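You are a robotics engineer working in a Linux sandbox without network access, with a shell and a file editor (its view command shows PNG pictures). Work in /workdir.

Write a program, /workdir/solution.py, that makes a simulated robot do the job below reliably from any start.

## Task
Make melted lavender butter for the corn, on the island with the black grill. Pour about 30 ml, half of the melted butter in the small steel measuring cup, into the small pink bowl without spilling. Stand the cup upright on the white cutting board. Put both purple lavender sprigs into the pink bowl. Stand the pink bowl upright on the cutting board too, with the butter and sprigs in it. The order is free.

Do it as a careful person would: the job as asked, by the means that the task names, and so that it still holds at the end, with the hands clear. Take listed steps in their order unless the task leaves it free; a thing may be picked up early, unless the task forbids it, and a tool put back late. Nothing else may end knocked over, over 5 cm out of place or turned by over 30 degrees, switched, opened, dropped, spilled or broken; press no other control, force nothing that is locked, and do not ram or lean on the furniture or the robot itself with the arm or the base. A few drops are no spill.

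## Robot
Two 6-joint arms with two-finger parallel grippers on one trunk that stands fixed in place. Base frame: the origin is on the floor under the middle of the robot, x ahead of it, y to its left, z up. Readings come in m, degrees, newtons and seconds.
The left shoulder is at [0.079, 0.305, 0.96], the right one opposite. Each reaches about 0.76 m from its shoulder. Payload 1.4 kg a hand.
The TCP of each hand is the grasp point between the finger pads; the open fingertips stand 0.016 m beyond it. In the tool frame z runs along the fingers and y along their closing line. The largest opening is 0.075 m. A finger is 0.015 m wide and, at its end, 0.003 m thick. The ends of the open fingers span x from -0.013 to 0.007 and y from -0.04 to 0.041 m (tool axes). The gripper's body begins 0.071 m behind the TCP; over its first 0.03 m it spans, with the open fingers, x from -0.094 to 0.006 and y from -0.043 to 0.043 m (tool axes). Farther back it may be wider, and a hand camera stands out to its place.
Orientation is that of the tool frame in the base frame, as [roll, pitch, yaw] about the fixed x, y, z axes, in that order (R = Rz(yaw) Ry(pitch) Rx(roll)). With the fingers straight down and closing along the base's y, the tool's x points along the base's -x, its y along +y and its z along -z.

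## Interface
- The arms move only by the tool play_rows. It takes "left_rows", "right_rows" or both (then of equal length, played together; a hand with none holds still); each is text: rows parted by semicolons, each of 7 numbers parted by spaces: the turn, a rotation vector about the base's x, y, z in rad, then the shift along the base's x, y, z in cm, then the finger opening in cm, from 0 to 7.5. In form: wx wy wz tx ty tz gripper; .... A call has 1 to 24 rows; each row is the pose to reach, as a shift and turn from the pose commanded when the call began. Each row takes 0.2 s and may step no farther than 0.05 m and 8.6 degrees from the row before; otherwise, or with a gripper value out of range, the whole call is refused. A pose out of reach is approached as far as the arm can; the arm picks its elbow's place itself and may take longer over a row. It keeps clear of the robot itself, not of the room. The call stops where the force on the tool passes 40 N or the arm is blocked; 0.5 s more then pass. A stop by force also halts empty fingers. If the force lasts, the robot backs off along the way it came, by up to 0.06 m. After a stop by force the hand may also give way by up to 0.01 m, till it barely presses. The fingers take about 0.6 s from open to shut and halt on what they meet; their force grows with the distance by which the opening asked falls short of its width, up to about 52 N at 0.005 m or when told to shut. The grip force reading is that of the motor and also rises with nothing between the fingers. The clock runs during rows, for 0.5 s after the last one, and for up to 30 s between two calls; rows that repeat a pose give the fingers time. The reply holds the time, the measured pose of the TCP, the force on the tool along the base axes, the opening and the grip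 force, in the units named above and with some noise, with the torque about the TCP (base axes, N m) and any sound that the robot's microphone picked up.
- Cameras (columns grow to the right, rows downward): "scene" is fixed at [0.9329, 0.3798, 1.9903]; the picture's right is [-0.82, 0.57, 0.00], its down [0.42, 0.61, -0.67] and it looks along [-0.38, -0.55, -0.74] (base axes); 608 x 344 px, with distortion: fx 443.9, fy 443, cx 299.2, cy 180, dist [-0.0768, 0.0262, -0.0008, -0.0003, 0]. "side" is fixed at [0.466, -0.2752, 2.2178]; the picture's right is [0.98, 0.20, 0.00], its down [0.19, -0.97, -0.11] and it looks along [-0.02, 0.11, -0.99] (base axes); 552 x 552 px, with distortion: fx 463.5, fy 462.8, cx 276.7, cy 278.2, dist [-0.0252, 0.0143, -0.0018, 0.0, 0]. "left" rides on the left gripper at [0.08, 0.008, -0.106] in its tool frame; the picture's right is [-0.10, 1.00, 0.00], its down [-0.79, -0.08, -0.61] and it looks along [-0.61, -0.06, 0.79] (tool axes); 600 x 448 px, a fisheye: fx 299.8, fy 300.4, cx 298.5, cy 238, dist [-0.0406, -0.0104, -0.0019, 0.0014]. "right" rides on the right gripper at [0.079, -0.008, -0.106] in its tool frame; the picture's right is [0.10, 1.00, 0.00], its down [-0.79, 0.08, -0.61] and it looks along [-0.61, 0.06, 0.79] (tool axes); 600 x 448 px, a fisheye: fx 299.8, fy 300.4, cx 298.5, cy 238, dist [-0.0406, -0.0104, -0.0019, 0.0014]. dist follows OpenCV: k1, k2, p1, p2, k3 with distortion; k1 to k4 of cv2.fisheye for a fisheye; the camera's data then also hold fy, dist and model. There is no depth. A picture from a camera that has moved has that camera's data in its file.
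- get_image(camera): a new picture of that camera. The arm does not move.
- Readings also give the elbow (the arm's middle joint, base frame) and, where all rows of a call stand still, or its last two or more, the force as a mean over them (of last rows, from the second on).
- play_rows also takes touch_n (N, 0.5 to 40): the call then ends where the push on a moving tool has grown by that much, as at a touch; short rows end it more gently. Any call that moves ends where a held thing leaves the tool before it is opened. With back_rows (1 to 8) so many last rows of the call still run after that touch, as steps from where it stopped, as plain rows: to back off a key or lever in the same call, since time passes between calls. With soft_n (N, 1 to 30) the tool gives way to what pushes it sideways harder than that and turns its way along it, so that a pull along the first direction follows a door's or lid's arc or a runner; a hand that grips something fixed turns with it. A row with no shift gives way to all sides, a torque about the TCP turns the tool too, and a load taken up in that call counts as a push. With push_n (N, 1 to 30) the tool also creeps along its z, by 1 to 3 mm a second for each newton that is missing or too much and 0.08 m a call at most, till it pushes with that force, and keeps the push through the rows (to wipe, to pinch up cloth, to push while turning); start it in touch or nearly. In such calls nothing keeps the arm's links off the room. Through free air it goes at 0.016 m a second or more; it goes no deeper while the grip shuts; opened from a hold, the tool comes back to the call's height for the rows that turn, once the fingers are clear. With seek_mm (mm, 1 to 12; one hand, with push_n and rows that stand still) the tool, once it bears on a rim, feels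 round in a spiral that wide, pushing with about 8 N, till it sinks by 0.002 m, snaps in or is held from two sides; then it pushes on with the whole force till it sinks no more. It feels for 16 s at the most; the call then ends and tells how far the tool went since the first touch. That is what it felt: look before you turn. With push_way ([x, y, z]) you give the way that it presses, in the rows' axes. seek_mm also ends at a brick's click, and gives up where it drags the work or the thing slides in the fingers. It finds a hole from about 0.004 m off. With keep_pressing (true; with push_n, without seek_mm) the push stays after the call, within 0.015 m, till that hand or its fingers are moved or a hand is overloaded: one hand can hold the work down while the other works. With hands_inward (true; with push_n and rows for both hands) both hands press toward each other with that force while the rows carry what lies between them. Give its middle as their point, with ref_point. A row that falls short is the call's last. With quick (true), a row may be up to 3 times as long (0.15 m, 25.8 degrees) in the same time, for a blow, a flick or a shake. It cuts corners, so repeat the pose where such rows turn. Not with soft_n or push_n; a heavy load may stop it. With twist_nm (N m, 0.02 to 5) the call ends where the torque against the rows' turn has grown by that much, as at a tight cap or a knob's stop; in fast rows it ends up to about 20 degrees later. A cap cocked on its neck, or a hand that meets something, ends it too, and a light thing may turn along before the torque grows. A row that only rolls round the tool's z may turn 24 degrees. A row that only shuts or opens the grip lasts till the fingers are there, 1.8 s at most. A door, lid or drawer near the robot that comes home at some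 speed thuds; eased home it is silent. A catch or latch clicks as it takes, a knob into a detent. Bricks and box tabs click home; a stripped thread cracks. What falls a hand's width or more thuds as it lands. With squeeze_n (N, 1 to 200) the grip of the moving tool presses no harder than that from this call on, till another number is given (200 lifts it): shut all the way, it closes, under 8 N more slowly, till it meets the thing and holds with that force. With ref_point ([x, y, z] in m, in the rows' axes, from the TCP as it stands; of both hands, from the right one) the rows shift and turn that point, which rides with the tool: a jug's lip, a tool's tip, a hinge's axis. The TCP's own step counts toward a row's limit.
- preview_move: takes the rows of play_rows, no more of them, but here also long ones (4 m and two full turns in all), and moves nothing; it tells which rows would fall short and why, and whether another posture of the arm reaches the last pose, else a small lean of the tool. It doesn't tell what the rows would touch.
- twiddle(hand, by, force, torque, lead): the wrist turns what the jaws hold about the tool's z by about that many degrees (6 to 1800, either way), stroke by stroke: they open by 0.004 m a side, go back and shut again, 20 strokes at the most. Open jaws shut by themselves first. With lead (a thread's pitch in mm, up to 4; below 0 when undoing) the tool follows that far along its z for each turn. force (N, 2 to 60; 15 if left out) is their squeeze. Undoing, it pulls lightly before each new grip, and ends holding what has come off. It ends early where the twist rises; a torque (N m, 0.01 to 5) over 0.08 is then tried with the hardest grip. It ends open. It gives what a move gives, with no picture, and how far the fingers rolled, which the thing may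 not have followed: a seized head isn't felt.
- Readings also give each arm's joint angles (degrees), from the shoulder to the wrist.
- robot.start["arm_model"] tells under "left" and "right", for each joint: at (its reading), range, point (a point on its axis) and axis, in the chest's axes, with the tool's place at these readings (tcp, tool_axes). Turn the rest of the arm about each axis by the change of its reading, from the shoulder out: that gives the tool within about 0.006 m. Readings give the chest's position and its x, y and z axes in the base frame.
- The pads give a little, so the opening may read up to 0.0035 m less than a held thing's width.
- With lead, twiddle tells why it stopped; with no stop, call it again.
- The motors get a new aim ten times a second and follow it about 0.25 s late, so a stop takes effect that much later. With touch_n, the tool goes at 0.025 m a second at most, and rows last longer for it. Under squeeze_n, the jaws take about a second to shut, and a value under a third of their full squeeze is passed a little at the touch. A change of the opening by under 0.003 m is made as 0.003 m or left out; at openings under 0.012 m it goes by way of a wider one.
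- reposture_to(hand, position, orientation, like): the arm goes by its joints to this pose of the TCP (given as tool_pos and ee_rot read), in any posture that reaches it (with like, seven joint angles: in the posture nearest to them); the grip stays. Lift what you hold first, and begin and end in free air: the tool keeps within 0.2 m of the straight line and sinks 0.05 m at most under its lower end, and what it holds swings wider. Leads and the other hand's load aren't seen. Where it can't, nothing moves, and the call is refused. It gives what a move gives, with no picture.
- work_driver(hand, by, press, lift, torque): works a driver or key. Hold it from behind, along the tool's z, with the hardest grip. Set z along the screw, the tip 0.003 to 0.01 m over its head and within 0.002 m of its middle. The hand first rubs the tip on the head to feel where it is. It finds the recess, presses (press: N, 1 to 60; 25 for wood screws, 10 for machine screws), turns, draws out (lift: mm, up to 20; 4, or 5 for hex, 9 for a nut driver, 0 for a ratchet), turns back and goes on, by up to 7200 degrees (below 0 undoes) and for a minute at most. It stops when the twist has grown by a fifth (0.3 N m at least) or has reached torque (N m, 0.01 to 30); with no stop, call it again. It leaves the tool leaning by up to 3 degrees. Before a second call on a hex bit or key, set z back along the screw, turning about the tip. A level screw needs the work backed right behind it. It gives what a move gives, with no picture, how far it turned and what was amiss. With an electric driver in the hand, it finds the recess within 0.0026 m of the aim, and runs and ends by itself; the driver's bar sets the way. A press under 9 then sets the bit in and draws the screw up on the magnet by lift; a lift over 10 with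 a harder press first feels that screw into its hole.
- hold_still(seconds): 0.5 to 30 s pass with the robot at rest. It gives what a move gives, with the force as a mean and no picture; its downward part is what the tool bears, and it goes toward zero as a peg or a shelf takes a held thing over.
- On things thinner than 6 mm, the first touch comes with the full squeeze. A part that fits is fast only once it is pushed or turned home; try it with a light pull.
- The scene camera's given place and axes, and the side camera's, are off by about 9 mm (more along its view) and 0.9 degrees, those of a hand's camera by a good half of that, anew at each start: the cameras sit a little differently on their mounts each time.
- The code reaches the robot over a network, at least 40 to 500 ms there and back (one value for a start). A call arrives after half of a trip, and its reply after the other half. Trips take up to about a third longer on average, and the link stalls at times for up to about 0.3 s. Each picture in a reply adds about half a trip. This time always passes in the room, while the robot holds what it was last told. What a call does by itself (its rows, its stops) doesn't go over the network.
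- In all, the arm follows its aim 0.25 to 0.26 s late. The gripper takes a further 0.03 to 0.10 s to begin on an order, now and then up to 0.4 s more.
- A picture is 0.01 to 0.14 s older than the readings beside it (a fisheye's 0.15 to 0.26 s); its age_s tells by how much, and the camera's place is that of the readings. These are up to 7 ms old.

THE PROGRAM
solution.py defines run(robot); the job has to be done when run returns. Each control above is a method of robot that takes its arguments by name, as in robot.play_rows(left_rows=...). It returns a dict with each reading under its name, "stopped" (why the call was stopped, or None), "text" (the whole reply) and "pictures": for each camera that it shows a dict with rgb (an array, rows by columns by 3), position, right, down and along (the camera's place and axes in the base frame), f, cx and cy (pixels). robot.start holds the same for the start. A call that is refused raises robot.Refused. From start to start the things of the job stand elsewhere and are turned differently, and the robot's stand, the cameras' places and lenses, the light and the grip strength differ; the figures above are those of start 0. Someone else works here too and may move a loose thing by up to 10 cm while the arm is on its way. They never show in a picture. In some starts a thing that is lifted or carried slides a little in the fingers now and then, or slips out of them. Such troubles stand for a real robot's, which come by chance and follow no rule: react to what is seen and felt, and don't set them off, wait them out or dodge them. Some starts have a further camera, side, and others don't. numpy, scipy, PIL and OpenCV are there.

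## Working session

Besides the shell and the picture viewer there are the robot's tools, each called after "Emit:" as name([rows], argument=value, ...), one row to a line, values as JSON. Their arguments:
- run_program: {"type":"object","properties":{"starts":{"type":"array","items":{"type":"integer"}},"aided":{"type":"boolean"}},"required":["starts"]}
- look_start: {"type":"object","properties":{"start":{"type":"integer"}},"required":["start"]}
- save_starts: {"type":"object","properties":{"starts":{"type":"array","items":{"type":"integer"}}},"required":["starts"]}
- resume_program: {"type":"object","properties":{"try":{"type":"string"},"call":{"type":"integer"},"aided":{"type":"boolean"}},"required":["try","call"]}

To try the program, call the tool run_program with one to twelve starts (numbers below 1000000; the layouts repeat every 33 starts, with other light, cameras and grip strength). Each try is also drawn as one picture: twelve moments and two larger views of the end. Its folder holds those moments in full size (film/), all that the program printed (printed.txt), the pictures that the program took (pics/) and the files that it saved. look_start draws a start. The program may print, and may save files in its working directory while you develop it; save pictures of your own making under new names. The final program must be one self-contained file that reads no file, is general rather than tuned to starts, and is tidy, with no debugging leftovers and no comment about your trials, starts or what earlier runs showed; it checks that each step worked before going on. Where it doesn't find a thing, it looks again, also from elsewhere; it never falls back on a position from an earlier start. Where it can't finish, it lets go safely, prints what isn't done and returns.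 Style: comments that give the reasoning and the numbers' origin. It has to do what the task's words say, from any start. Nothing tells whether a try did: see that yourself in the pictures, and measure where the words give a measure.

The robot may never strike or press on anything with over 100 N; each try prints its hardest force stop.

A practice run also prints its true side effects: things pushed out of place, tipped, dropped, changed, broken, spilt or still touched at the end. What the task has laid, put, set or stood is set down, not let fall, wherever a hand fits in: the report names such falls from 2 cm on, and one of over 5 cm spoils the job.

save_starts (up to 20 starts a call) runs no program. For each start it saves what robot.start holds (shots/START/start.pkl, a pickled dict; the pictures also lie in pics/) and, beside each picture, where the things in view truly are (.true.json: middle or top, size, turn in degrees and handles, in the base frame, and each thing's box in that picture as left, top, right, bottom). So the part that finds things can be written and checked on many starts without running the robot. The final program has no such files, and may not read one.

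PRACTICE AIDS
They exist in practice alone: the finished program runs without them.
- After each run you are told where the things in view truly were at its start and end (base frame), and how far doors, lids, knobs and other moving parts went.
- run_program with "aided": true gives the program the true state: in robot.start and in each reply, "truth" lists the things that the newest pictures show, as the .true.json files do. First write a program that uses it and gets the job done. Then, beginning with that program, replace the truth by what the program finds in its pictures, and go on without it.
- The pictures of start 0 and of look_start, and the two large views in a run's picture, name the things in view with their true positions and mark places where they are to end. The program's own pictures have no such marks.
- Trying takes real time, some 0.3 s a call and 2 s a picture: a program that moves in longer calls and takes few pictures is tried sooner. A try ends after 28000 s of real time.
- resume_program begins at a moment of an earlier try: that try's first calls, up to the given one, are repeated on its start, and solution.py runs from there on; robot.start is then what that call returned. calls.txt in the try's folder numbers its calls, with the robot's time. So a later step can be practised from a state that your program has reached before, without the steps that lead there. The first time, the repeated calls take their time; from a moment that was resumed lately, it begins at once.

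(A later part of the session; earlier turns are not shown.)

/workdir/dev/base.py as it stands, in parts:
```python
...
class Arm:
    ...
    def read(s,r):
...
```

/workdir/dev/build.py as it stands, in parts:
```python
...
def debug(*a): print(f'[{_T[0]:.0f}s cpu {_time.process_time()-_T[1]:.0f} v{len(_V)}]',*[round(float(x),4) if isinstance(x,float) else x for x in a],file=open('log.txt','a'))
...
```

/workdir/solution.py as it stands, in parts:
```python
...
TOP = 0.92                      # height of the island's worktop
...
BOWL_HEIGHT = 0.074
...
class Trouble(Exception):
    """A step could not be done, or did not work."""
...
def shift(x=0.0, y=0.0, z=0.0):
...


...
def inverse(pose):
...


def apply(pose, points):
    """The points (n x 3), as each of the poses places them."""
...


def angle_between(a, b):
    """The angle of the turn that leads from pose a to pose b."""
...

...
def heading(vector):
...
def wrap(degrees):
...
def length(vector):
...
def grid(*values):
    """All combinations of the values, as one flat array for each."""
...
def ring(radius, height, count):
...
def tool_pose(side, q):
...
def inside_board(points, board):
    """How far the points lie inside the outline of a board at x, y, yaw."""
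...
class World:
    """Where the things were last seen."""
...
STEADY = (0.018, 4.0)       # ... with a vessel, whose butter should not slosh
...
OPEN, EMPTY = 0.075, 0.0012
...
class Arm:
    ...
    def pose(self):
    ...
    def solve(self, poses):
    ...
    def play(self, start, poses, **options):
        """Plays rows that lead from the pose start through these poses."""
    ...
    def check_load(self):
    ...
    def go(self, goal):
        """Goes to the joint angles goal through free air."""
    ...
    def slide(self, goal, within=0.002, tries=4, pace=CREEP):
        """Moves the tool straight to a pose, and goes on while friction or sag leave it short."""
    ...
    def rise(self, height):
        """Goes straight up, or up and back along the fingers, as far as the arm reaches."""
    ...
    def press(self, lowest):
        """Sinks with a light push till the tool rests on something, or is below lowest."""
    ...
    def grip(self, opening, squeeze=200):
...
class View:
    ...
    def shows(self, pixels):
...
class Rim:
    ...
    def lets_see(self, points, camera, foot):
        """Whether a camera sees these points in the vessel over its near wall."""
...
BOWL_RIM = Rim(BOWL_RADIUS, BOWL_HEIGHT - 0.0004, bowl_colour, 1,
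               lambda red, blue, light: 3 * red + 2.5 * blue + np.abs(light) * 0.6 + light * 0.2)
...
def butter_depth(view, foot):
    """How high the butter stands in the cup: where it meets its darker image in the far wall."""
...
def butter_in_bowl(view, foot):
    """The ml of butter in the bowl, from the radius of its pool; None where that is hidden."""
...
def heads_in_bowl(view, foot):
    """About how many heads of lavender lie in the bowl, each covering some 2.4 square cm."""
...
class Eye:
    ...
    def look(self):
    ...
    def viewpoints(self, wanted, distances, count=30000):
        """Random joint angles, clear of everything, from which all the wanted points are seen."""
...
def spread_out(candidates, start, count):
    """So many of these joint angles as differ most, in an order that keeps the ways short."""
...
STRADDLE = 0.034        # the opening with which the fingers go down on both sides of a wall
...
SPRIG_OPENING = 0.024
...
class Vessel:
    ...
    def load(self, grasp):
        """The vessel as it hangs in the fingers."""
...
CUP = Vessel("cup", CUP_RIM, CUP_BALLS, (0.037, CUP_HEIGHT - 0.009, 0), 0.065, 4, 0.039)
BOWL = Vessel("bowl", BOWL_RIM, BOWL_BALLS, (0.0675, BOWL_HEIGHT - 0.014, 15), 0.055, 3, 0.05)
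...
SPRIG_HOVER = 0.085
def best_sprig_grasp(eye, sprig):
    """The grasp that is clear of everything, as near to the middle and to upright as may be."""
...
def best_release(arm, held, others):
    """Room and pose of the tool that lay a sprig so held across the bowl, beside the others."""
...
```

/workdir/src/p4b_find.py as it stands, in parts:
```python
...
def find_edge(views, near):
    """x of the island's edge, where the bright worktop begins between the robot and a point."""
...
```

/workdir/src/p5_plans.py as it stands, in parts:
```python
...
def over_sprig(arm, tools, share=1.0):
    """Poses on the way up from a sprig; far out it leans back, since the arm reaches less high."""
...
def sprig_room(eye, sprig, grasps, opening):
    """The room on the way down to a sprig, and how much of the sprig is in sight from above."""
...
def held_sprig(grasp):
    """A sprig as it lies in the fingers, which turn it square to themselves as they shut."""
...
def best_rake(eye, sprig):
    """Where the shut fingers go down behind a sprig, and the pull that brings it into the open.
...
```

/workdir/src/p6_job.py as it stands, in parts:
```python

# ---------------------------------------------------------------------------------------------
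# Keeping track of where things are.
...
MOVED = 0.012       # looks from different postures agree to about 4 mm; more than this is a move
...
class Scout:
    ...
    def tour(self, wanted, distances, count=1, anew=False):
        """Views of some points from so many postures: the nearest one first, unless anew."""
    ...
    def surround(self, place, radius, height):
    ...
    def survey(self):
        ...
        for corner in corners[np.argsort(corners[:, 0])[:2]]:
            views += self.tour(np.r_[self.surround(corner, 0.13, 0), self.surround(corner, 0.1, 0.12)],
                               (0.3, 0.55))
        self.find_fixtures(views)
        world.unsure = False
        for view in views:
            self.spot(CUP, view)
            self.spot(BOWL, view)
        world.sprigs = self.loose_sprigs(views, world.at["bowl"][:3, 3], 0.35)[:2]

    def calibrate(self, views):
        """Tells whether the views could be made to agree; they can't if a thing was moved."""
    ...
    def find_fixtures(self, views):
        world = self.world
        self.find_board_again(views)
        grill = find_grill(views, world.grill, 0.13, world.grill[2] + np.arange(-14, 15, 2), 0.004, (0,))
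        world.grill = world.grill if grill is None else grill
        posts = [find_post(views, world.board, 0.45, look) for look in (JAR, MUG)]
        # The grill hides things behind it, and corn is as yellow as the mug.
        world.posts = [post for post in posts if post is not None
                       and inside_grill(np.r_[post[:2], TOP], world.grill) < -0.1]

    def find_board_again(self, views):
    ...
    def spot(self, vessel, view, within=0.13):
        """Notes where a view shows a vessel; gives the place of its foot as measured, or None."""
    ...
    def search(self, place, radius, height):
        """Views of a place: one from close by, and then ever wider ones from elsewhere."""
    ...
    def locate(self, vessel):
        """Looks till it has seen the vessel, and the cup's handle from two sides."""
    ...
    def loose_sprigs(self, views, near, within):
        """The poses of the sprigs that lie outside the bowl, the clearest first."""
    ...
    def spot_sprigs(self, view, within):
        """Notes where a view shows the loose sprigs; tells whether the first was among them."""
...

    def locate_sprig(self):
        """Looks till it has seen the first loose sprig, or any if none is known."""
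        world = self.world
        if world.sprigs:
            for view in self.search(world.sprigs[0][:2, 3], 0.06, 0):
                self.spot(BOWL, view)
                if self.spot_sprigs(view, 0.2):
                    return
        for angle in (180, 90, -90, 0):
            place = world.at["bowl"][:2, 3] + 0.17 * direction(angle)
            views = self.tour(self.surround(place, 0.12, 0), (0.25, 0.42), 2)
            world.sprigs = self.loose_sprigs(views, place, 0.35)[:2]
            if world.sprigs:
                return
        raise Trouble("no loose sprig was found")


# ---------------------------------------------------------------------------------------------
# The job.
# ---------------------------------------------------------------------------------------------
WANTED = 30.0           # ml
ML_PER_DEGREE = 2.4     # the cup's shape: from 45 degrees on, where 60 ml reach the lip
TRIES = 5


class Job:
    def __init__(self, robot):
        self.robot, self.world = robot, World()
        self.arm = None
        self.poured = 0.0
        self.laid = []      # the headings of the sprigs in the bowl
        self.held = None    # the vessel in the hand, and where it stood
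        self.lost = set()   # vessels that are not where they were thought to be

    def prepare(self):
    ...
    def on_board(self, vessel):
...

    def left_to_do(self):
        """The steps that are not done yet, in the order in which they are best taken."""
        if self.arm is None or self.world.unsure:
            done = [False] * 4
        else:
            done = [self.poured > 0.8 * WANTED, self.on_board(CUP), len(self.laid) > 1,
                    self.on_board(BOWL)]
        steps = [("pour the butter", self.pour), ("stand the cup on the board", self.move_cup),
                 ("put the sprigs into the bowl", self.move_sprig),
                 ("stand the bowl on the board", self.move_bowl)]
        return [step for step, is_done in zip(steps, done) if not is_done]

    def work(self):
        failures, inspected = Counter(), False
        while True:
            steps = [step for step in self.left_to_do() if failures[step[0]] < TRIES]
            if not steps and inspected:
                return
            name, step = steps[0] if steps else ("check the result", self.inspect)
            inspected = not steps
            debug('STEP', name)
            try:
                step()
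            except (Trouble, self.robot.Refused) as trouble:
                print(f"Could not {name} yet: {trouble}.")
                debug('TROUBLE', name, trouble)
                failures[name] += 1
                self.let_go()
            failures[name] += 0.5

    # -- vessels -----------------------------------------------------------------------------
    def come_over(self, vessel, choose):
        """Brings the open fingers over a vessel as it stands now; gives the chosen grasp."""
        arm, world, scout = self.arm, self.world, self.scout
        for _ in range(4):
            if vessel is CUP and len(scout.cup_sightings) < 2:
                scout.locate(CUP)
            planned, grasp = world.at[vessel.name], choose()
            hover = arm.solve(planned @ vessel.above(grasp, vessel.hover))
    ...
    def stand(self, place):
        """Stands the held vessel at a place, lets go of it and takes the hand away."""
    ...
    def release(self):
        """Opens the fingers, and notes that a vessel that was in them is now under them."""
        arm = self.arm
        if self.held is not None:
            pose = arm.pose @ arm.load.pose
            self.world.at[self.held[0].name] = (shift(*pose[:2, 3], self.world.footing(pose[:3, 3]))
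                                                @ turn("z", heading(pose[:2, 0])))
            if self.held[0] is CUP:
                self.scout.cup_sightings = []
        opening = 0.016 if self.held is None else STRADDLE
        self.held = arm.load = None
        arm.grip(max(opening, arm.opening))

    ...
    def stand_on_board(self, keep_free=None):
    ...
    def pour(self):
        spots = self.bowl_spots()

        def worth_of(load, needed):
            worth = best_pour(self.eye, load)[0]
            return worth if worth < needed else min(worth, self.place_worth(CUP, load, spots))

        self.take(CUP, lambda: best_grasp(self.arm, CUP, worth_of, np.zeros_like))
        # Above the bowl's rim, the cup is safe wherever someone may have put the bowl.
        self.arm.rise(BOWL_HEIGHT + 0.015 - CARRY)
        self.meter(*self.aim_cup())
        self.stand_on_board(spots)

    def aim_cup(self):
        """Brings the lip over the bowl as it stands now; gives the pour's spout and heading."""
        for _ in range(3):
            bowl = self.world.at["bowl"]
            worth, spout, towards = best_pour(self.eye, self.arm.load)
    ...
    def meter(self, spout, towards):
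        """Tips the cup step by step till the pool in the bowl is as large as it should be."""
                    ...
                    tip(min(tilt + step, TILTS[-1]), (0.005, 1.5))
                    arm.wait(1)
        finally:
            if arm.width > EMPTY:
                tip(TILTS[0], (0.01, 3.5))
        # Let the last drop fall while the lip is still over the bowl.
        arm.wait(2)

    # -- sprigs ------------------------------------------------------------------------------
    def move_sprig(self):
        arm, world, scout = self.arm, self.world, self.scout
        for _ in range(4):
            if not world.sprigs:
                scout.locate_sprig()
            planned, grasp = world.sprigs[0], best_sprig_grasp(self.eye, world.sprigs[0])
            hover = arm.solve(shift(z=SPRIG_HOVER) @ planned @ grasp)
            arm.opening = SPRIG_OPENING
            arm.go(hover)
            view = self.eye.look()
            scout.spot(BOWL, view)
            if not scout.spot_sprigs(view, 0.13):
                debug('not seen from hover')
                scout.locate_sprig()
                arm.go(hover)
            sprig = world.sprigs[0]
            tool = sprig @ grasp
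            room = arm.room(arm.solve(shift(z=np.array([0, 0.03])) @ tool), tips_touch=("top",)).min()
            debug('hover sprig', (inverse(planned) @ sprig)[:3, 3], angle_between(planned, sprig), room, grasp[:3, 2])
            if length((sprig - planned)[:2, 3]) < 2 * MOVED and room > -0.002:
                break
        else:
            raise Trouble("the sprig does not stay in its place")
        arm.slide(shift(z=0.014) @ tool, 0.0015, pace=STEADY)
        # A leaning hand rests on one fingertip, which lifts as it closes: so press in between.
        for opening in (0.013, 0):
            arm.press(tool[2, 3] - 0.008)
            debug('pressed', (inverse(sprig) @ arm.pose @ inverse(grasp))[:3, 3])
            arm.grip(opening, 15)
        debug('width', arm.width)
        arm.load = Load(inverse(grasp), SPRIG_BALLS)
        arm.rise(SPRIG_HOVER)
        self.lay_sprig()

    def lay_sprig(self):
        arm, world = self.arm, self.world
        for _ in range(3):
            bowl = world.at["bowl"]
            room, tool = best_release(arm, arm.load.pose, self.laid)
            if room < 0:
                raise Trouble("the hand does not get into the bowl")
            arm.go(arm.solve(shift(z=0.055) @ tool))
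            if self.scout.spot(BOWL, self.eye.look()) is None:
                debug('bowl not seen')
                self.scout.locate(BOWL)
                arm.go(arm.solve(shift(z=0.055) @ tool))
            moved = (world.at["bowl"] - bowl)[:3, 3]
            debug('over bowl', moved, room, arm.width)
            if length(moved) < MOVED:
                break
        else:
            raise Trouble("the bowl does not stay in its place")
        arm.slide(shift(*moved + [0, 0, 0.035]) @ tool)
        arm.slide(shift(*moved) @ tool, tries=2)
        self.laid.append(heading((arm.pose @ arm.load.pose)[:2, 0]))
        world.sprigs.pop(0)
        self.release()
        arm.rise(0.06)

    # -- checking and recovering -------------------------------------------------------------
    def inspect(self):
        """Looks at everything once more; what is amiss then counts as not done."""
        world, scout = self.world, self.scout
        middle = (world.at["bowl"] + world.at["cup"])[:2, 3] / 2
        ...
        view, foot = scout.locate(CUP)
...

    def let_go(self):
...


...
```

```bash
cd /workdir; python3 - <<'E'
p='src/p6_job.py'; s=open(p).read()
s=s.replace("""        self.find_board_again(views)
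        grill = find_grill""","""        self.find_board_again(views)
        world.edge = find_edge(views, world.at["bowl"][:2, 3])
        grill = find_grill""")
s=s.replace("""        world.sprigs = self.loose_sprigs(views, world.at["bowl"][:3, 3], 0.35)[:2]

    def calibrate""","""        world.sprigs = self.loose_sprigs(views[::2], world.at["bowl"][:3, 3], 0.35)[:2]

    def calibrate""")
i=s.index("    def locate_sprig(self):"); j=s.index("# ------",i)
s=s[:i]+'''    def locate_sprig(self):
        """Looks for the first loose sprig, and failing that for any; tells whether it saw one."""
        world = self.world
        if world.sprigs:
            for view in self.search(world.sprigs[0][:2, 3], 0.06, 0):
                self.spot(BOWL, view)
                if self.spot_sprigs(view, 0.2):
                    return True
        # The arm works in a strip along the island's edge, so that is where sprigs can lie.
        for x, y in zip(*grid((0.1, 0.28), (0.25, 0.05, -0.15))):
            place = np.array([world.edge + x, world.board[1] + y])
            views = self.tour(self.surround(place, 0.12, 0), (0.25, 0.42), 2)
            world.sprigs = self.loose_sprigs(views, place, 0.3)[:2]
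            if world.sprigs:
                return True
        return False

    def into_bowl(self, count):
        """Views down into the bowl, and the place of its foot in each."""
        bowl = self.world.at["bowl"][:3, 3]
        candidates = self.eye.viewpoints(self.surround(bowl, 0.09, BOWL_HEIGHT), (0.14, 0.26))
        cameras = (tool_pose(self.arm.side, candidates) @ self.eye.mount)[:, None, :3, 3]
        floor = BOWL_RIM.lets_see(bowl + ring(0.04, 0.01, 12), cameras, bowl).mean(1)
        candidates, sightings = candidates[floor >= min(floor.max(initial=0), 0.9)], []
        for q in spread_out(candidates, self.arm.q, min(count, len(candidates))):
            self.arm.go(q)
            view = self.eye.look()
            if (foot := self.spot(BOWL, view)) is not None:
                sightings.append((view, foot))
        return sightings


'''+s[j:]

i=s.index("    def left_to_do(self):"); j=s.index("    # -- vessels ---")
s=s[:i]+'''    def left_to_do(self):
        """The steps that are not done yet, with their names, in the order that suits them."""
        ready = not self.world.unsure
        steps = ((self.pour, "pour the butter", self.poured > 0.85 * WANTED),
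                 (self.move_cup, "stand the cup on the board", ready and self.on_board(CUP)),
                 (self.move_sprig, "put the sprigs into the bowl", len(self.laid) > 1),
                 (self.move_bowl, "stand the bowl on the board", ready and self.on_board(BOWL)))
        return {step: name for step, name, done in steps if not done}

    def work(self):
        failures, inspected = Counter(), False
        for _ in range(6 * TRIES):
            names = self.left_to_do()
            steps = [step for step in names if failures[step] < TRIES]
            if inspected and not steps:
                return
            # The pour comes first, since sprigs would hide the pool. Any other step that failed
            # waits for the rest, which may clear its way.
            step = min(steps, key=lambda s: failures[s] * (s != self.pour), default=self.inspect)
            inspected = not steps
            debug('STEP', step.__name__)
            try:
                step()
            except self.troubles as trouble:
                print(f"Could not {names.get(step, 'check the result')} yet: {trouble}.")
                debug('TROUBLE', trouble)
                failures[step] += 1
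                self.recover()

'''+s[j:]
s=s.replace("""        self.robot, self.world = robot, World()
        self.arm = None
""","""        self.robot, self.world = robot, World()
        self.troubles = (Trouble, robot.Refused)
""")
s=s.replace("""        self.meter(*self.aim_cup())
        self.stand_on_board(spots)
""","""        self.meter(*self.aim_cup())
        self.stand_on_board(spots)
        amounts = [ml for view, foot in self.scout.into_bowl(1)
                   if (ml := butter_in_bowl(view, foot)) is not None]
        debug('poured', self.poured, amounts, [butter_depth(*sighting) for sighting in self.scout.cup_sightings])
        self.poured = np.mean(amounts or [self.poured])
""")
i=s.index("    # -- sprigs ---"); 
s=s[:i]+'''    # -- sprigs ------------------------------------------------------------------------------
    def sprig_plan(self):
        """Puts first a sprig that can be taken; gives the grasp, and the pull if it is a rake."""
        sprigs = self.world.sprigs
        for _ in sprigs:
            if (plan := best_sprig_grasp(self.eye, sprigs[0], sprigs[1:])) is not None:
                return plan[1], None
            sprigs.reverse()
        return best_rake(self.eye, sprigs[0])

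    def come_over_sprig(self):
        """Brings the fingers over a sprig as it lies now; gives the plan, or None if there is none."""
        arm, world, scout = self.arm, self.world, self.scout
        for _ in range(4):
            if not world.sprigs and not scout.locate_sprig():
                return None
            grasp, pull = self.sprig_plan()
            planned = world.sprigs[0]
            hover = arm.solve(over_sprig(arm, planned @ grasp))
            arm.opening = SPRIG_OPENING if pull is None else 0
            arm.go(hover)
            view = self.eye.look()
            scout.spot(BOWL, view)
            if not scout.spot_sprigs(view, 0.13):
                debug('not seen from hover')
                if not scout.locate_sprig():
                    return None
                arm.go(hover)
            sprig = world.sprigs[0]
            room = sprig_room(self.eye, sprig, grasp, arm.opening)[0]
            debug('hover sprig', (inverse(planned) @ sprig)[:3, 3], angle_between(planned, sprig), room, 'along skew pitch lean', np.r_[1000 * apply(grasp, [(0, 0, 0.016)])[0, 0], wrap(2 * heading(grasp[:2, 1]) - 180) / 2, -np.degrees(np.arcsin(grasp[2, :2]))].round(), pull)
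            if length((sprig - planned)[:2, 3]) < 2 * MOVED and room > 0:
                return grasp, pull
        raise Trouble("the sprig does not stay in its place")

    def move_sprig(self):
        arm, world = self.arm, self.world
        if (plan := self.come_over_sprig()) is None:
            # One that slipped out of the fingers may have fallen into the bowl.
            if self.count_sprigs() <= len(self.laid):
                raise Trouble("no loose sprig was found")
            self.laid.append(0)
            return
        (grasp, pull), sprig = plan, world.sprigs[0]
        tool = sprig @ grasp
        arm.slide(over_sprig(arm, tool, 0.35), 0.01, 1, STEADY)
        arm.slide(shift(z=0.014) @ tool, 0.0015)
        if not arm.press(tool[2, 3] - 0.012):
            raise Trouble("the fingers do not meet the worktop")
        debug('pressed', (inverse(sprig) @ arm.pose @ inverse(grasp))[:3, 3])
        if pull is not None:
            steps = np.outer(sprig[:3, :3] @ pull, np.linspace(0, 1, 15)[1:])
            arm.play(np.eye(4), shift(*steps), push_n=3, push_way=[0, 0, -1])
            debug('raked', (inverse(sprig) @ arm.pose @ inverse(grasp))[:3, 3])
            arm.rise(SPRIG_HOVER)
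            world.sprigs[0] = sprig @ shift(*pull)
            self.scout.locate_sprig()
            debug('now at', (inverse(sprig) @ world.sprigs[0])[:3, 3], angle_between(sprig, world.sprigs[0]))
            return
        # A leaning hand rests on one fingertip, which lifts as it closes: so press in between.
        arm.grip(0.013, 15)
        arm.press(tool[2, 3] - 0.012)
        arm.grip(0, 15)
        debug('width', arm.width)
        arm.load = held_sprig(grasp)
        arm.check_load()
        arm.rise(SPRIG_HOVER)
        self.lay_sprig()

    def lay_sprig(self):
        arm, world = self.arm, self.world
        for _ in range(3):
            bowl = world.at["bowl"]
            room, tool = best_release(arm, arm.load.pose, self.laid)
            if room < 0:
                raise Trouble("the hand does not get into the bowl")
            hover = arm.solve(shift(z=0.055) @ tool)
            arm.go(hover)
            if self.scout.spot(BOWL, self.eye.look()) is None:
                debug('bowl not seen')
                self.scout.locate(BOWL)
                arm.go(hover)
            moved = (world.at["bowl"] - bowl)[:3, 3]
            debug('over bowl', moved, room, arm.width)
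            if length(moved) < MOVED:
                break
        else:
            raise Trouble("the bowl does not stay in its place")
        arm.slide(shift(*moved + [0, 0, 0.035]) @ tool)
        arm.slide(shift(*moved) @ tool, tries=2)
        self.laid.append(heading((arm.pose @ arm.load.pose)[:2, 0]))
        world.sprigs.pop(0)
        self.release()
        arm.rise(0.06)

    # -- checking and recovering -------------------------------------------------------------
    def count_sprigs(self):
        """How many sprigs the bowl shows."""
        counts = [heads_in_bowl(view, foot) for view, foot in self.scout.into_bowl(2)]
        debug('heads', counts)
        return round(max(counts, default=0))

    def inspect(self):
        """Looks at everything once more; what is amiss then counts as not done."""
        world, scout = self.world, self.scout
        middle = (world.at["bowl"] + world.at["cup"])[:2, 3] / 2
        scout.find_board_again(scout.tour(scout.surround(middle, 0.2, 0), (0.3, 0.55), 2))
        scout.locate(CUP)
        scout.locate(BOWL)
        # One head may hide the other, so a sprig counts as missing only if it is found outside.
        if len(self.laid) > max(self.count_sprigs(), 1) and scout.locate_sprig():
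            self.laid.pop()
        debug('inspect', world.board, {k: (v[:3, 3], inside_board(v[:3, 3], world.board).round(3)) for k, v in world.at.items()})

    def attempt(self, action, *arguments):
        """Does one thing of a recovery, whose other things have to follow in any case."""
        try:
            action(*arguments)
        except self.troubles as trouble:
            print(f"While recovering: {trouble}.")
            debug('TROUBLE in recovery', trouble)

    def recover(self):
        """Stands down what the hand still holds, takes the hand up, and looks what has moved."""
        arm = self.arm
        lost, self.lost = self.lost, set()
        if self.held is not None:
            vessel, origin = self.held
            lost.add(vessel)
            # Low over its old place, the cup has only just been lifted, and goes straight back.
            near = length((arm.pose @ arm.load.pose - origin)[:2, 3]) < 0.03
            ways = (lambda: self.stand(origin), self.stand_on_board)
            for way in ways if near else ways[::-1]:
                if self.held is not None and arm.width > EMPTY:
                    self.attempt(way)
        if arm.load is not None and arm.width > EMPTY:
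            self.attempt(arm.press, TOP)
        self.attempt(self.release)
        self.attempt(arm.rise, max(TOP + 0.13 - arm.pose[2, 3], 0.02))
        for vessel in lost:
            self.attempt(self.scout.locate, vessel)


def run(robot):
    job = Job(robot)
    try:
        job.prepare()
    except job.troubles as trouble:
        print(f"Cannot begin: {trouble}.")
    else:
        job.work()
    for name in job.left_to_do().values():
        print(f"Not done: {name}.")
'''
s=s.replace("""        opening = 0.016 if self.held is None else STRADDLE
""","""        opening = 0.016 if self.held is None else STRADDLE
""")
open(p,'w').write(s)
E
python3 dev/build.py; python3 -c "
import solution"
```

```text
(no output)
```

Emit:
run_program(starts=[101,105,115,117,125])

```text
start 101: the program ran to its end; ended at 503 s after 251 calls; force stops 0; side effects: none; picture: runs/017_start101/film.png
truly, at the start (base frame, m): measuring cup middle [0.452, 0.531, 0.946], turned -3.0 degrees; small bowl middle [0.484, 0.708, 0.957], turned 90.0 degrees; cutting board top [0.716, 0.498, 0.924], turned 90.0 degrees; lavender sprig middle [0.328, 0.811, 0.924], turned -7.0 degrees; pink bowl top [0.484, 0.708, 0.927], turned 90.0 degrees; lavender sprig middle [0.347, 0.72, 0.924], turned 54.0 degrees; teaspoon middle [0.325, 0.567, 0.928], turned -83.0 degrees; jar cap middle [0.525, 0.291, 1.032], turned 117.0 degrees; lavender jar middle [0.525, 0.291, 0.976], turned 117.0 degrees; dish towel middle [0.449, 0.196, 0.938], its own corners [[0.524, 0.233, 0.934], [0.523, 0.162, 0.927], [0.542, 0.163, 0.939], [0.554, 0.21, 0.926]], 20% lying open
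truly, at the end (base frame, m): measuring cup middle [0.685, 0.565, 0.95], turned 15.0 degrees; small bowl middle [0.672, 0.406, 0.961], turned 76.0 degrees; cutting board top [0.716, 0.498, 0.924], turned 90.0 degrees; lavender sprig middle [0.66, 0.395, 0.966], turned 54.0 degrees; pink bowl top [0.672, 0.406, 0.931], turned 76.0 degrees; lavender sprig middle [0.662, 0.399, 0.964], turned 172.0 degrees; jar cap middle [0.525, 0.291, 1.032], turned 117.0 degrees; lavender jar middle [0.525, 0.291, 0.976], turned 117.0 degrees; dish towel middle [0.449, 0.196, 0.938], its own corners [[0.524, 0.233, 0.934], [0.523, 0.162, 0.927], [0.542, 0.163, 0.939], [0.554, 0.21, 0.926]], 20% lying open; large mug middle [0.626, 0.14, 0.982], turned -54.0 degrees; cutting board middle [0.716, 0.498, 0.922], turned 89.0 degrees
truly, parts that move: left island drawer slides from 0 (shut) to 370 (open) mm: 0 at the start, 0 to 0 on the way, 0 at the end

start 105: the program ran to its end; ended at 649 s after 312 calls; force stops 0; side effects: none; picture: runs/017_start105/film.png
truly, at the start (base frame, m): measuring cup middle [0.418, 0.516, 0.946], turned 77.0 degrees; small bowl middle [0.484, 0.708, 0.957], turned 90.0 degrees; cutting board top [0.716, 0.498, 0.924], turned 90.0 degrees; lavender sprig middle [0.345, 0.81, 0.924], turned 176.0 degrees; pink bowl top [0.484, 0.708, 0.927], turned 90.0 degrees; lavender sprig middle [0.338, 0.735, 0.924], turned -40.0 degrees; teaspoon middle [0.325, 0.567, 0.928], turned -83.0 degrees; jar cap middle [0.525, 0.291, 1.032], turned 117.0 degrees; lavender jar middle [0.525, 0.291, 0.976], turned 117.0 degrees; dish towel middle [0.449, 0.196, 0.938], its own corners [[0.524, 0.233, 0.934], [0.523, 0.162,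 0.927], [0.542, 0.163, 0.939], [0.554, 0.21, 0.926]], 20% lying open
truly, at the end (base frame, m): measuring cup middle [0.633, 0.628, 0.95], turned 103.0 degrees; small bowl middle [0.66, 0.431, 0.961], turned 57.0 degrees; cutting board top [0.716, 0.498, 0.924], turned 90.0 degrees; lavender sprig middle [0.658, 0.446, 0.964], turned -131.0 degrees; pink bowl top [0.66, 0.431, 0.931], turned 57.0 degrees; lavender sprig middle [0.677, 0.432, 0.965], turned -173.0 degrees; jar cap middle [0.525, 0.291, 1.032], turned 117.0 degrees; lavender jar middle [0.525, 0.291, 0.976], turned 117.0 degrees; teaspoon middle [0.325, 0.567, 0.928], turned -83.0 degrees; cutting board middle [0.716, 0.498, 0.922], turned 89.0 degrees; dish towel middle [0.449, 0.196, 0.938], its own corners [[0.524, 0.233, 0.934], [0.523, 0.162, 0.927], [0.542, 0.163, 0.939], [0.554, 0.21, 0.926]], 20% lying open; large mug middle [0.626, 0.14, 0.982], turned -54.0 degrees; chicken drumstick middle [0.579, 0.946, 1.066]
truly, parts that move: left island drawer slides from 0 (shut) to 370 (open) mm: 0 at the start, 0 to 0 on the way, 0 at the end
Could not pour the butter yet: the bowl is no longer under the cup.
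Could not pour the butter yet: the arm was stopped: stopped in row 7 (left hand): the held thing left the tool; the commanded pose is now the measured one.

start 115: the program ran to its end; ended at 508 s after 243 calls; force stops 0; side effects: none; picture: runs/017_start115/film.png
truly, at the start (base frame, m): measuring cup middle [0.467, -0.573, 0.946], turned 5.0 degrees; small bowl middle [0.484, -0.392, 0.957], turned 90.0 degrees; cutting board top [0.716, -0.602, 0.924], turned 90.0 degrees; lavender sprig middle [0.327, -0.305, 0.924], turned -180.0 degrees; pink bowl top [0.484, -0.392, 0.927], turned 90.0 degrees; lavender sprig middle [0.435, -0.283, 0.924], turned 179.0 degrees; teaspoon middle [0.325, -0.533, 0.928], turned -83.0 degrees; electric grill cord middle [0.449, 0.334, 0.93]; electric grill plug middle [0.4, 0.533, 1.015], turned 0.0 degrees; oil ramekin middle [0.55, 0.5, 0.943], turned 90.0 degrees; tongs middle [0.647, 0.235, 0.935], turned -170.0 degrees; corn cob middle [0.428, -0.102, 1.077], turned -90.0 degrees; chicken thigh middle [0.603, 0.018, 1.066]; corn cob middle [0.504, -0.074, 1.076], turned 90.0 degrees; grill plate middle [0.542, -0.072, 1.048], turned 90.0 degrees
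truly, at the end (base frame, m): measuring cup middle [0.689, -0.583, 0.95], turned -10.0 degrees; small bowl middle [0.649, -0.424, 0.961], turned 28.0 degrees; cutting board top [0.716, -0.602, 0.924], turned 90.0 degrees; lavender sprig middle [0.648, -0.425, 0.964], turned 150.0 degrees; pink bowl top [0.649, -0.424, 0.931], turned 28.0 degrees; lavender sprig middle [0.656, -0.433, 0.971], turned 82.0 degrees; electric grill cord middle [0.449, 0.334, 0.93]; jar cap middle [0.525, -0.809, 1.032], turned 117.0 degrees; lavender jar middle [0.525, -0.809, 0.976], turned 117.0 degrees; electric grill plug middle [0.4, 0.533, 1.015], turned 0.0 degrees; dish towel middle [0.449, -0.904, 0.938], its own corners [[0.524, -0.867, 0.934], [0.523, -0.938, 0.927], [0.542, -0.937, 0.939], [0.554, -0.89, 0.926]], 20% lying open; teaspoon middle [0.325, -0.533, 0.928], turned -83.0 degrees; oil ramekin middle [0.55, 0.5, 0.943], turned 90.0 degrees; large mug middle [0.626, -0.96, 0.982], turned -54.0 degrees; tongs middle [0.647, 0.235, 0.935], turned -170.0 degrees; cutting board middle [0.716, -0.602, 0.922], turned 89.0 degrees

start 117: the program ran to its end; ended at 1319 s after 571 calls; force stops 0; side effects: lavender jar tipped; lavender jar was pushed out of place; picture: runs/017_start117/film.png
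truly, at the start (base frame, m): measuring cup middle [0.452, 0.533, 0.946], turned 85.0 degrees; small bowl middle [0.484, 0.708, 0.957], turned 90.0 degrees; cutting board top [0.716, 0.498, 0.924], turned 90.0 degrees; lavender sprig middle [0.341, 0.683, 0.924], turned 161.0 degrees; pink bowl top [0.484, 0.708, 0.927], turned 90.0 degrees; lavender sprig middle [0.347, 0.773, 0.924], turned 130.0 degrees; teaspoon middle [0.325, 0.567, 0.928], turned -83.0 degrees; jar cap middle [0.525, 0.291, 1.032], turned 117.0 degrees; lavender jar middle [0.525, 0.291, 0.976], turned 117.0 degrees; dish towel middle [0.449, 0.196, 0.938], its own corners [[0.524, 0.233, 0.934], [0.523, 0.162, 0.927], [0.542, 0.163, 0.939], [0.554, 0.21, 0.926]], 20% lying open
truly, at the end (base frame, m): measuring cup middle [0.668, 0.578, 0.95], turned 91.0 degrees; small bowl middle [0.669, 0.381, 0.961], turned 51.0 degrees; cutting board top [0.716, 0.498, 0.924], turned 90.0 degrees; lavender sprig middle [0.669, 0.38, 0.963], turned -154.0 degrees; pink bowl top [0.669, 0.381, 0.931], turned 51.0 degrees; lavender sprig middle [0.668, 0.389, 0.964], turned 14.0 degrees; lavender jar middle [0.509, 0.319, 0.942], turned 146.0 degrees; large mug middle [0.626, 0.14, 0.982], turned -54.0 degrees; jar cap middle [0.48, 0.367, 0.943], turned 146.0 degrees; cutting board middle [0.716, 0.498, 0.922], turned 89.0 degrees; dish towel middle [0.449, 0.196, 0.938], its own corners [[0.524, 0.233, 0.934], [0.523, 0.162, 0.927], [0.542, 0.163, 0.939], [0.554, 0.21, 0.926]], 20% lying open; rubber spatula middle [1.021, 0.45, 0.924], turned -180.0 degrees; left island drawer middle [0.936, 0.39, 0.776], slid to 0.0 (shut 0.0, open 0.37)
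truly, parts that move: left island drawer slides from 0 (shut) to 370 (open) mm: 0 at the start, 0 to 0 on the way, 0 at the end
Could not put the sprigs into the bowl yet: no loose sprig was found.
Could not put the sprigs into the bowl yet: no loose sprig was found.
Could not put the sprigs into the bowl yet: no loose sprig was found.
Could not put the sprigs into the bowl yet: no loose sprig was found.
Could not put the sprigs into the bowl yet: no loose sprig was found.
Not done: put the sprigs into the bowl.

start 125: the program ran to its end; ended at 513 s after 246 calls; force stops 0; side effects: none; picture: runs/017_start125/film.png
truly, at the start (base frame, m): measuring cup middle [0.492, -0.152, 0.946], turned -57.0 degrees; small bowl middle [0.534, 0.058, 0.957], turned 90.0 degrees; cutting board top [0.766, -0.152, 0.924], turned 90.0 degrees; lavender sprig middle [0.453, 0.165, 0.924], turned 179.0 degrees; pink bowl top [0.534, 0.058, 0.927], turned 90.0 degrees; lavender sprig middle [0.39, 0.076, 0.924], turned -7.0 degrees; corn cob middle [0.478, 0.348, 1.077], turned -90.0 degrees; corn cob middle [0.554, 0.376, 1.076], turned 90.0 degrees; dish towel middle [0.499, -0.454, 0.938], its own corners [[0.574, -0.417, 0.934], [0.573, -0.488, 0.927], [0.592, -0.487, 0.939], [0.604, -0.44, 0.926]], 20% lying open; grill plate middle [0.592, 0.378, 1.048], turned 90.0 degrees; electric grill middle [0.592, 0.378, 0.98], turned 90.0 degrees; chicken drumstick middle [0.629, 0.296, 1.066]; jar cap middle [0.575, -0.359, 1.032], turned 117.0 degrees; lavender jar middle [0.575, -0.359, 0.976], turned 117.0 degrees; teaspoon middle [0.375, -0.083, 0.928], turned -83.0 degrees; chicken thigh middle [0.653, 0.468, 1.066]
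truly, at the end (base frame, m): measuring cup middle [0.73, -0.343, 0.95], turned -20.0 degrees; small bowl middle [0.711, -0.185, 0.961], turned 82.0 degrees; cutting board top [0.766, -0.152, 0.924], turned 90.0 degrees; lavender sprig middle [0.721, -0.179, 0.964], turned -148.0 degrees; pink bowl top [0.711, -0.185, 0.931], turned 82.0 degrees; lavender sprig middle [0.709, -0.191, 0.964], turned 85.0 degrees; jar cap middle [0.575, -0.359, 1.032], turned 117.0 degrees; lavender jar middle [0.575, -0.359, 0.976], turned 117.0 degrees; dish towel middle [0.499, -0.454, 0.938], its own corners [[0.574, -0.417, 0.934], [0.573, -0.488, 0.927], [0.592, -0.487, 0.939], [0.604, -0.44, 0.926]], 20% lying open; large mug middle [0.676, -0.51, 0.982], turned -54.0 degrees; cutting board middle [0.766, -0.152, 0.922], turned 89.0 degrees; corn cob middle [0.478, 0.348, 1.077], turned -90.0 degrees
```

```bash
cd /workdir; echo == 105; grep -v "world\|calib" runs/017_start105/log.txt | cut -c1-190 | sed -n '1,75p'; echo == 117; grep -v "meter" runs/017_start117/log.txt | cut -c1-260 | sed -n '1,48p'
```

```text
== 105
[63s cpu 42 v9] depths 0.0205 [0.02   0.0205 0.0215 0.021  0.0205 0.017 ]
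[63s cpu 42 v9] STEP pour
[90s cpu 44 v10] hover cup [-0.0018  0.0035 -0.0022] 75.0 0.0118
[96s cpu 44 v10] at grasp [-0.0008  0.0001 -0.0014]
[97s cpu 44 v10] width 0.0053
[102s cpu 44 v10] lifted [ 0.0025  0.0047  1.      0.0002 -0.0007  0.0308] 0.005
[103s cpu 44 v10] pour 0.0107 -135 -75
[112s cpu 46 v11] aim [0.0035 0.0025 0.0011]
[118s cpu 47 v12] meter 38 37.0 0.0 [-0.0004 -0.0033  0.0013]
[123s cpu 47 v13] meter 42.0 42.2 0.0 [-0.0007 -0.0032  0.0016]
[128s cpu 48 v14] meter 46.0 46.2 0.0 [-0.0007 -0.0032  0.0016]
[133s cpu 48 v15] meter 50.0 49.8 6.0656 [-0.0006 -0.0039  0.0028]
[138s cpu 48 v16] TROUBLE the bowl is no longer under the cup
[138s cpu 48 v16] place cup 0.0204 [0.635 0.439] 0.075
[159s cpu 53 v16] stood [-0.018   0.0137  0.9997  0.0028 -0.0008  0.0032] 0.005
[182s cpu 58 v20] STEP pour
[188s cpu 59 v21] hover cup [ 0.003   0.0005 -0.0012] 60.0 0.0093
[196s cpu 59 v21] at grasp [-0.0027  0.0009 -0.0027]
[197s cpu 59 v21] width 0.0059
[202s cpu 59 v21] TROUBLE the arm was stopped: stopped in row 7 (left hand): the held thing left the tool; the commanded pose is now the measured one
[214s cpu 62 v23] STEP pour
[219s cpu 63 v24] hover cup [-0.0001 -0.0022  0.0003] 30.0 0.0093
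[227s cpu 63 v24] at grasp [-0.0002  0.0001 -0.0016]
[228s cpu 63 v24] width 0.0069
[232s cpu 63 v24] lifted [ 0.005  -0.0032  1.      0.0008 -0.      0.0299] 0.0066
[234s cpu 63 v24] pour 0.018 -150 -60
[248s cpu 65 v25] aim [0.0044 0.0004 0.    ]
[253s cpu 65 v26] meter 38 37.9 4.9781 [-0.001  -0.0006  0.0005]
[258s cpu 65 v27] meter 42.0 42.1 4.9655 [-0.0018 -0.0002  0.0006]
[263s cpu 66 v28] meter 46.0 45.9 5.0171 [-0.0017 -0.0006  0.0005]
[268s cpu 66 v29] meter 50.0 50.2 16.6072 [-0.002  -0.0002  0.0004]
[270s cpu 66 v30] meter 50.0 50.2 17.2235 [-0.0023 -0.0002 -0.    ]
[274s cpu 67 v31] meter 54.0 54.2 29.4904 [-0.0021 -0.0003  0.0001]
[281s cpu 67 v31] place cup 0.0145 [0.635 0.589] 0.075
[294s cpu 70 v31] stood [ 0.0017  0.0095  1.      0.0004 -0.0021  0.0061] 0.0066
[311s cpu 74 v34] poured 29.4904 [34.18150907231676] [0.01600000000000001, 0.01500000000000001]
[311s cpu 74 v34] STEP move_sprig
[320s cpu 76 v35] hover sprig [-0.0093  0.0028  0.    ] 0.0 0.009 along skew pitch lean [ -6. -15.  20.   8.] None
[333s cpu 76 v35] pressed [0.0003 0.0003 0.0056]
[338s cpu 76 v35] width 0.0043
[348s cpu 77 v36] over bowl [ 0.0081 -0.0005  0.0003] 0.018 0.0043
[358s cpu 77 v36] STEP move_sprig
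[368s cpu 81 v37] hover sprig [ 0.0153 -0.0001  0.    ] 4.0 0.02 along skew pitch lean [-0.  0. -0. 25.] [0.   0.07 0.  ]
[378s cpu 81 v37] pressed [-0.0007  0.0001  0.0044]
[382s cpu 81 v37] raked [-0.0021  0.0453  0.0024]
[388s cpu 84 v38] now at [0.0019 0.0603 0.    ] 8.0
[388s cpu 84 v38] STEP move_sprig
[401s cpu 85 v39] hover sprig [-0.0037  0.0012  0.    ] 0.0 0.0137 along skew pitch lean [-6.  0. 30. -8.] None
[410s cpu 85 v39] pressed [-0.0004  0.0003  0.0048]
[416s cpu 85 v39] width 0.0043
[424s cpu 87 v40] over bowl [0.0013 0.0024 0.    ] 0.018 0.0043
[434s cpu 87 v40] STEP move_bowl
[437s cpu 87 v41] hover bowl [-0.002   0.0022  0.    ] -180.0 0.0139
[443s cpu 87 v41] at grasp [0.0002 0.0008 0.0004]
[444s cpu 87 v41] width 0.0066
[451s cpu 87 v41] lifted [ 0.0045  0.0045  1.     -0.0004 -0.0006  0.0279] 0.0066
[451s cpu 88 v41] place bowl 0.022 [0.65  0.439] 0.09
[472s cpu 89 v41] stood [-0.012  -0.0156  0.9998  0.0015  0.0042 -0.0013] 0.0059
[479s cpu 90 v42] STEP inspect
[522s cpu 98 v48] heads [0.5083333333333333, 0.6166666666666667]
[648s cpu 139 v60] inspect [0.71  0.499 0.   ] {'cup': (array([0.634 , 0.5903, 0.9231]), 0.074), 'bowl': (array([0.6553, 0.435 , 0.924 ]), 0.095)}
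== 117
[44s cpu 21 v7] calib 0.2384 True [-0.0155  0.3841  0.0048  2.4843  0.7582 -0.4826] [-0.0012 -0.0018  0.004   0.2143  0.2876 -0.0583] True 14
[66s cpu 43 v9] depths 0.0203 [0.019  0.0215 0.0215 0.0195 0.021  0.0195]
[66s cpu 43 v9] world [0.71   0.5025 0.    ] [0.538  1.0425 4.    ] [array([0.638 , 0.1505, 0.065 , 1.045 ])] {'bowl': (array([0.4757, 0.7134, 0.9217]), 0.0), 'cup': (array([0.4421, 0.4947, 0.923 ]), 84.0)} [(array([0.335 , 0.6817, 0.924 ]), 160.0), (array([0.
[66s cpu 43 v9] STEP pour
[94s cpu 45 v10] hover cup [ 0.0013 -0.0007 -0.0037] 30.0 0.0093
[100s cpu 45 v10] at grasp [0.0004 0.     0.0002]
[102s cpu 45 v10] width 0.0073
[106s cpu 45 v10] lifted [0.008  0.0002 1.     0.0003 0.0004 0.0301] 0.007
[108s cpu 45 v10] pour 0.0213 -150 -60
[115s cpu 46 v11] aim [ 0.0045  0.0057 -0.0003]
[153s cpu 50 v19] place cup 0.0207 [0.65   0.5325] 0.09
[173s cpu 54 v19] stood [-0.0147  0.0359  0.9992  0.0019 -0.0058  0.0074] 0.0057
[191s cpu 57 v22] poured 26.3674 [32.979945227465656] [0.01500000000000001, 0.013500000000000009]
[191s cpu 57 v22] STEP move_sprig
[196s cpu 58 v23] hover sprig [-0.0011 -0.003   0.    ] 0.0 0.0206 along skew pitch lean [-5.  0. 40. -4.] None
[207s cpu 58 v23] pressed [-0.0003 -0.0016  0.0036]
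[212s cpu 58 v23] width 0.0059
[220s cpu 58 v24] over bowl [0.0044 0.0022 0.0003] 0.0167 0.0059
[233s cpu 58 v24] STEP move_sprig
[240s cpu 63 v25] hover sprig [0.0172 0.0035 0.    ] 0.0 0.0069 along skew pitch lean [ 7.  0.  9. 20.] [-0.0296  0.0634  0.    ]
[253s cpu 63 v25] pressed [ 0.0009 -0.0003  0.0041]
[256s cpu 63 v25] raked [-0.0191  0.0423  0.0023]
[263s cpu 66 v26] now at [-0.0111  0.0494  0.    ] 12.0
[263s cpu 66 v26] STEP move_sprig
[269s cpu 67 v27] hover sprig [-0.0082  0.0015  0.    ] 4.0 0.0247 along skew pitch lean [ 6.  0. 30. -0.] None
[278s cpu 67 v27] pressed [ 0.0017 -0.0022  0.0022]
[284s cpu 67 v27] width 0.0051
[291s cpu 69 v28] over bowl [ 0.0027  0.0006 -0.0004] 0.018 0.0051
[307s cpu 69 v28] STEP move_bowl
[312s cpu 70 v29] hover bowl [ 0.     -0.0009 -0.001 ] -90.0 0.0139
[321s cpu 70 v29] at grasp [0.0011 0.0001 0.0029]
[322s cpu 70 v29] width 0.0073
[327s cpu 70 v29] lifted [ 0.0085  0.0071  0.9999 -0.0005 -0.002   0.026 ] 0.0073
[327s cpu 70 v29] place bowl 0.022 [0.65   0.3825] 0.09
[342s cpu 71 v29] stood [-0.0089 -0.0053  0.9999  0.0019  0.0009 -0.0072] 0.0065
[348s cpu 72 v30] STEP inspect
[391s cpu 80 v36] heads [1.2166666666666666, 1.2166666666666666]
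[493s cpu 112 v46] inspect [0.706  0.5065 0.    ] {'cup': (array([0.6572, 0.5355, 0.927 ]), 0.101), 'bowl': (array([0.6594, 0.3834, 0.921 ]), 0.103)}
[493s cpu 112 v46] STEP move_sprig
[504s cpu 115 v47] not seen from hover
[687s cpu 168 v68] heads [1.1708333333333334, 1.1958333333333333]
[687s cpu 168 v68] TROUBLE no loose sprig was found
[690s cpu 168 v68] STEP move_sprig
[842s cpu 213 v82] heads [1.1666666666666667, 1.2083333333333333]
[842s cpu 213 v82] TROUBLE no loose sprig was found
[844s cpu 213 v82] STEP move_sprig
[884s cpu 220 v87] not seen from hover
[1028s cpu 247 v108] heads [1.1416666666666666, 1.3125]
```

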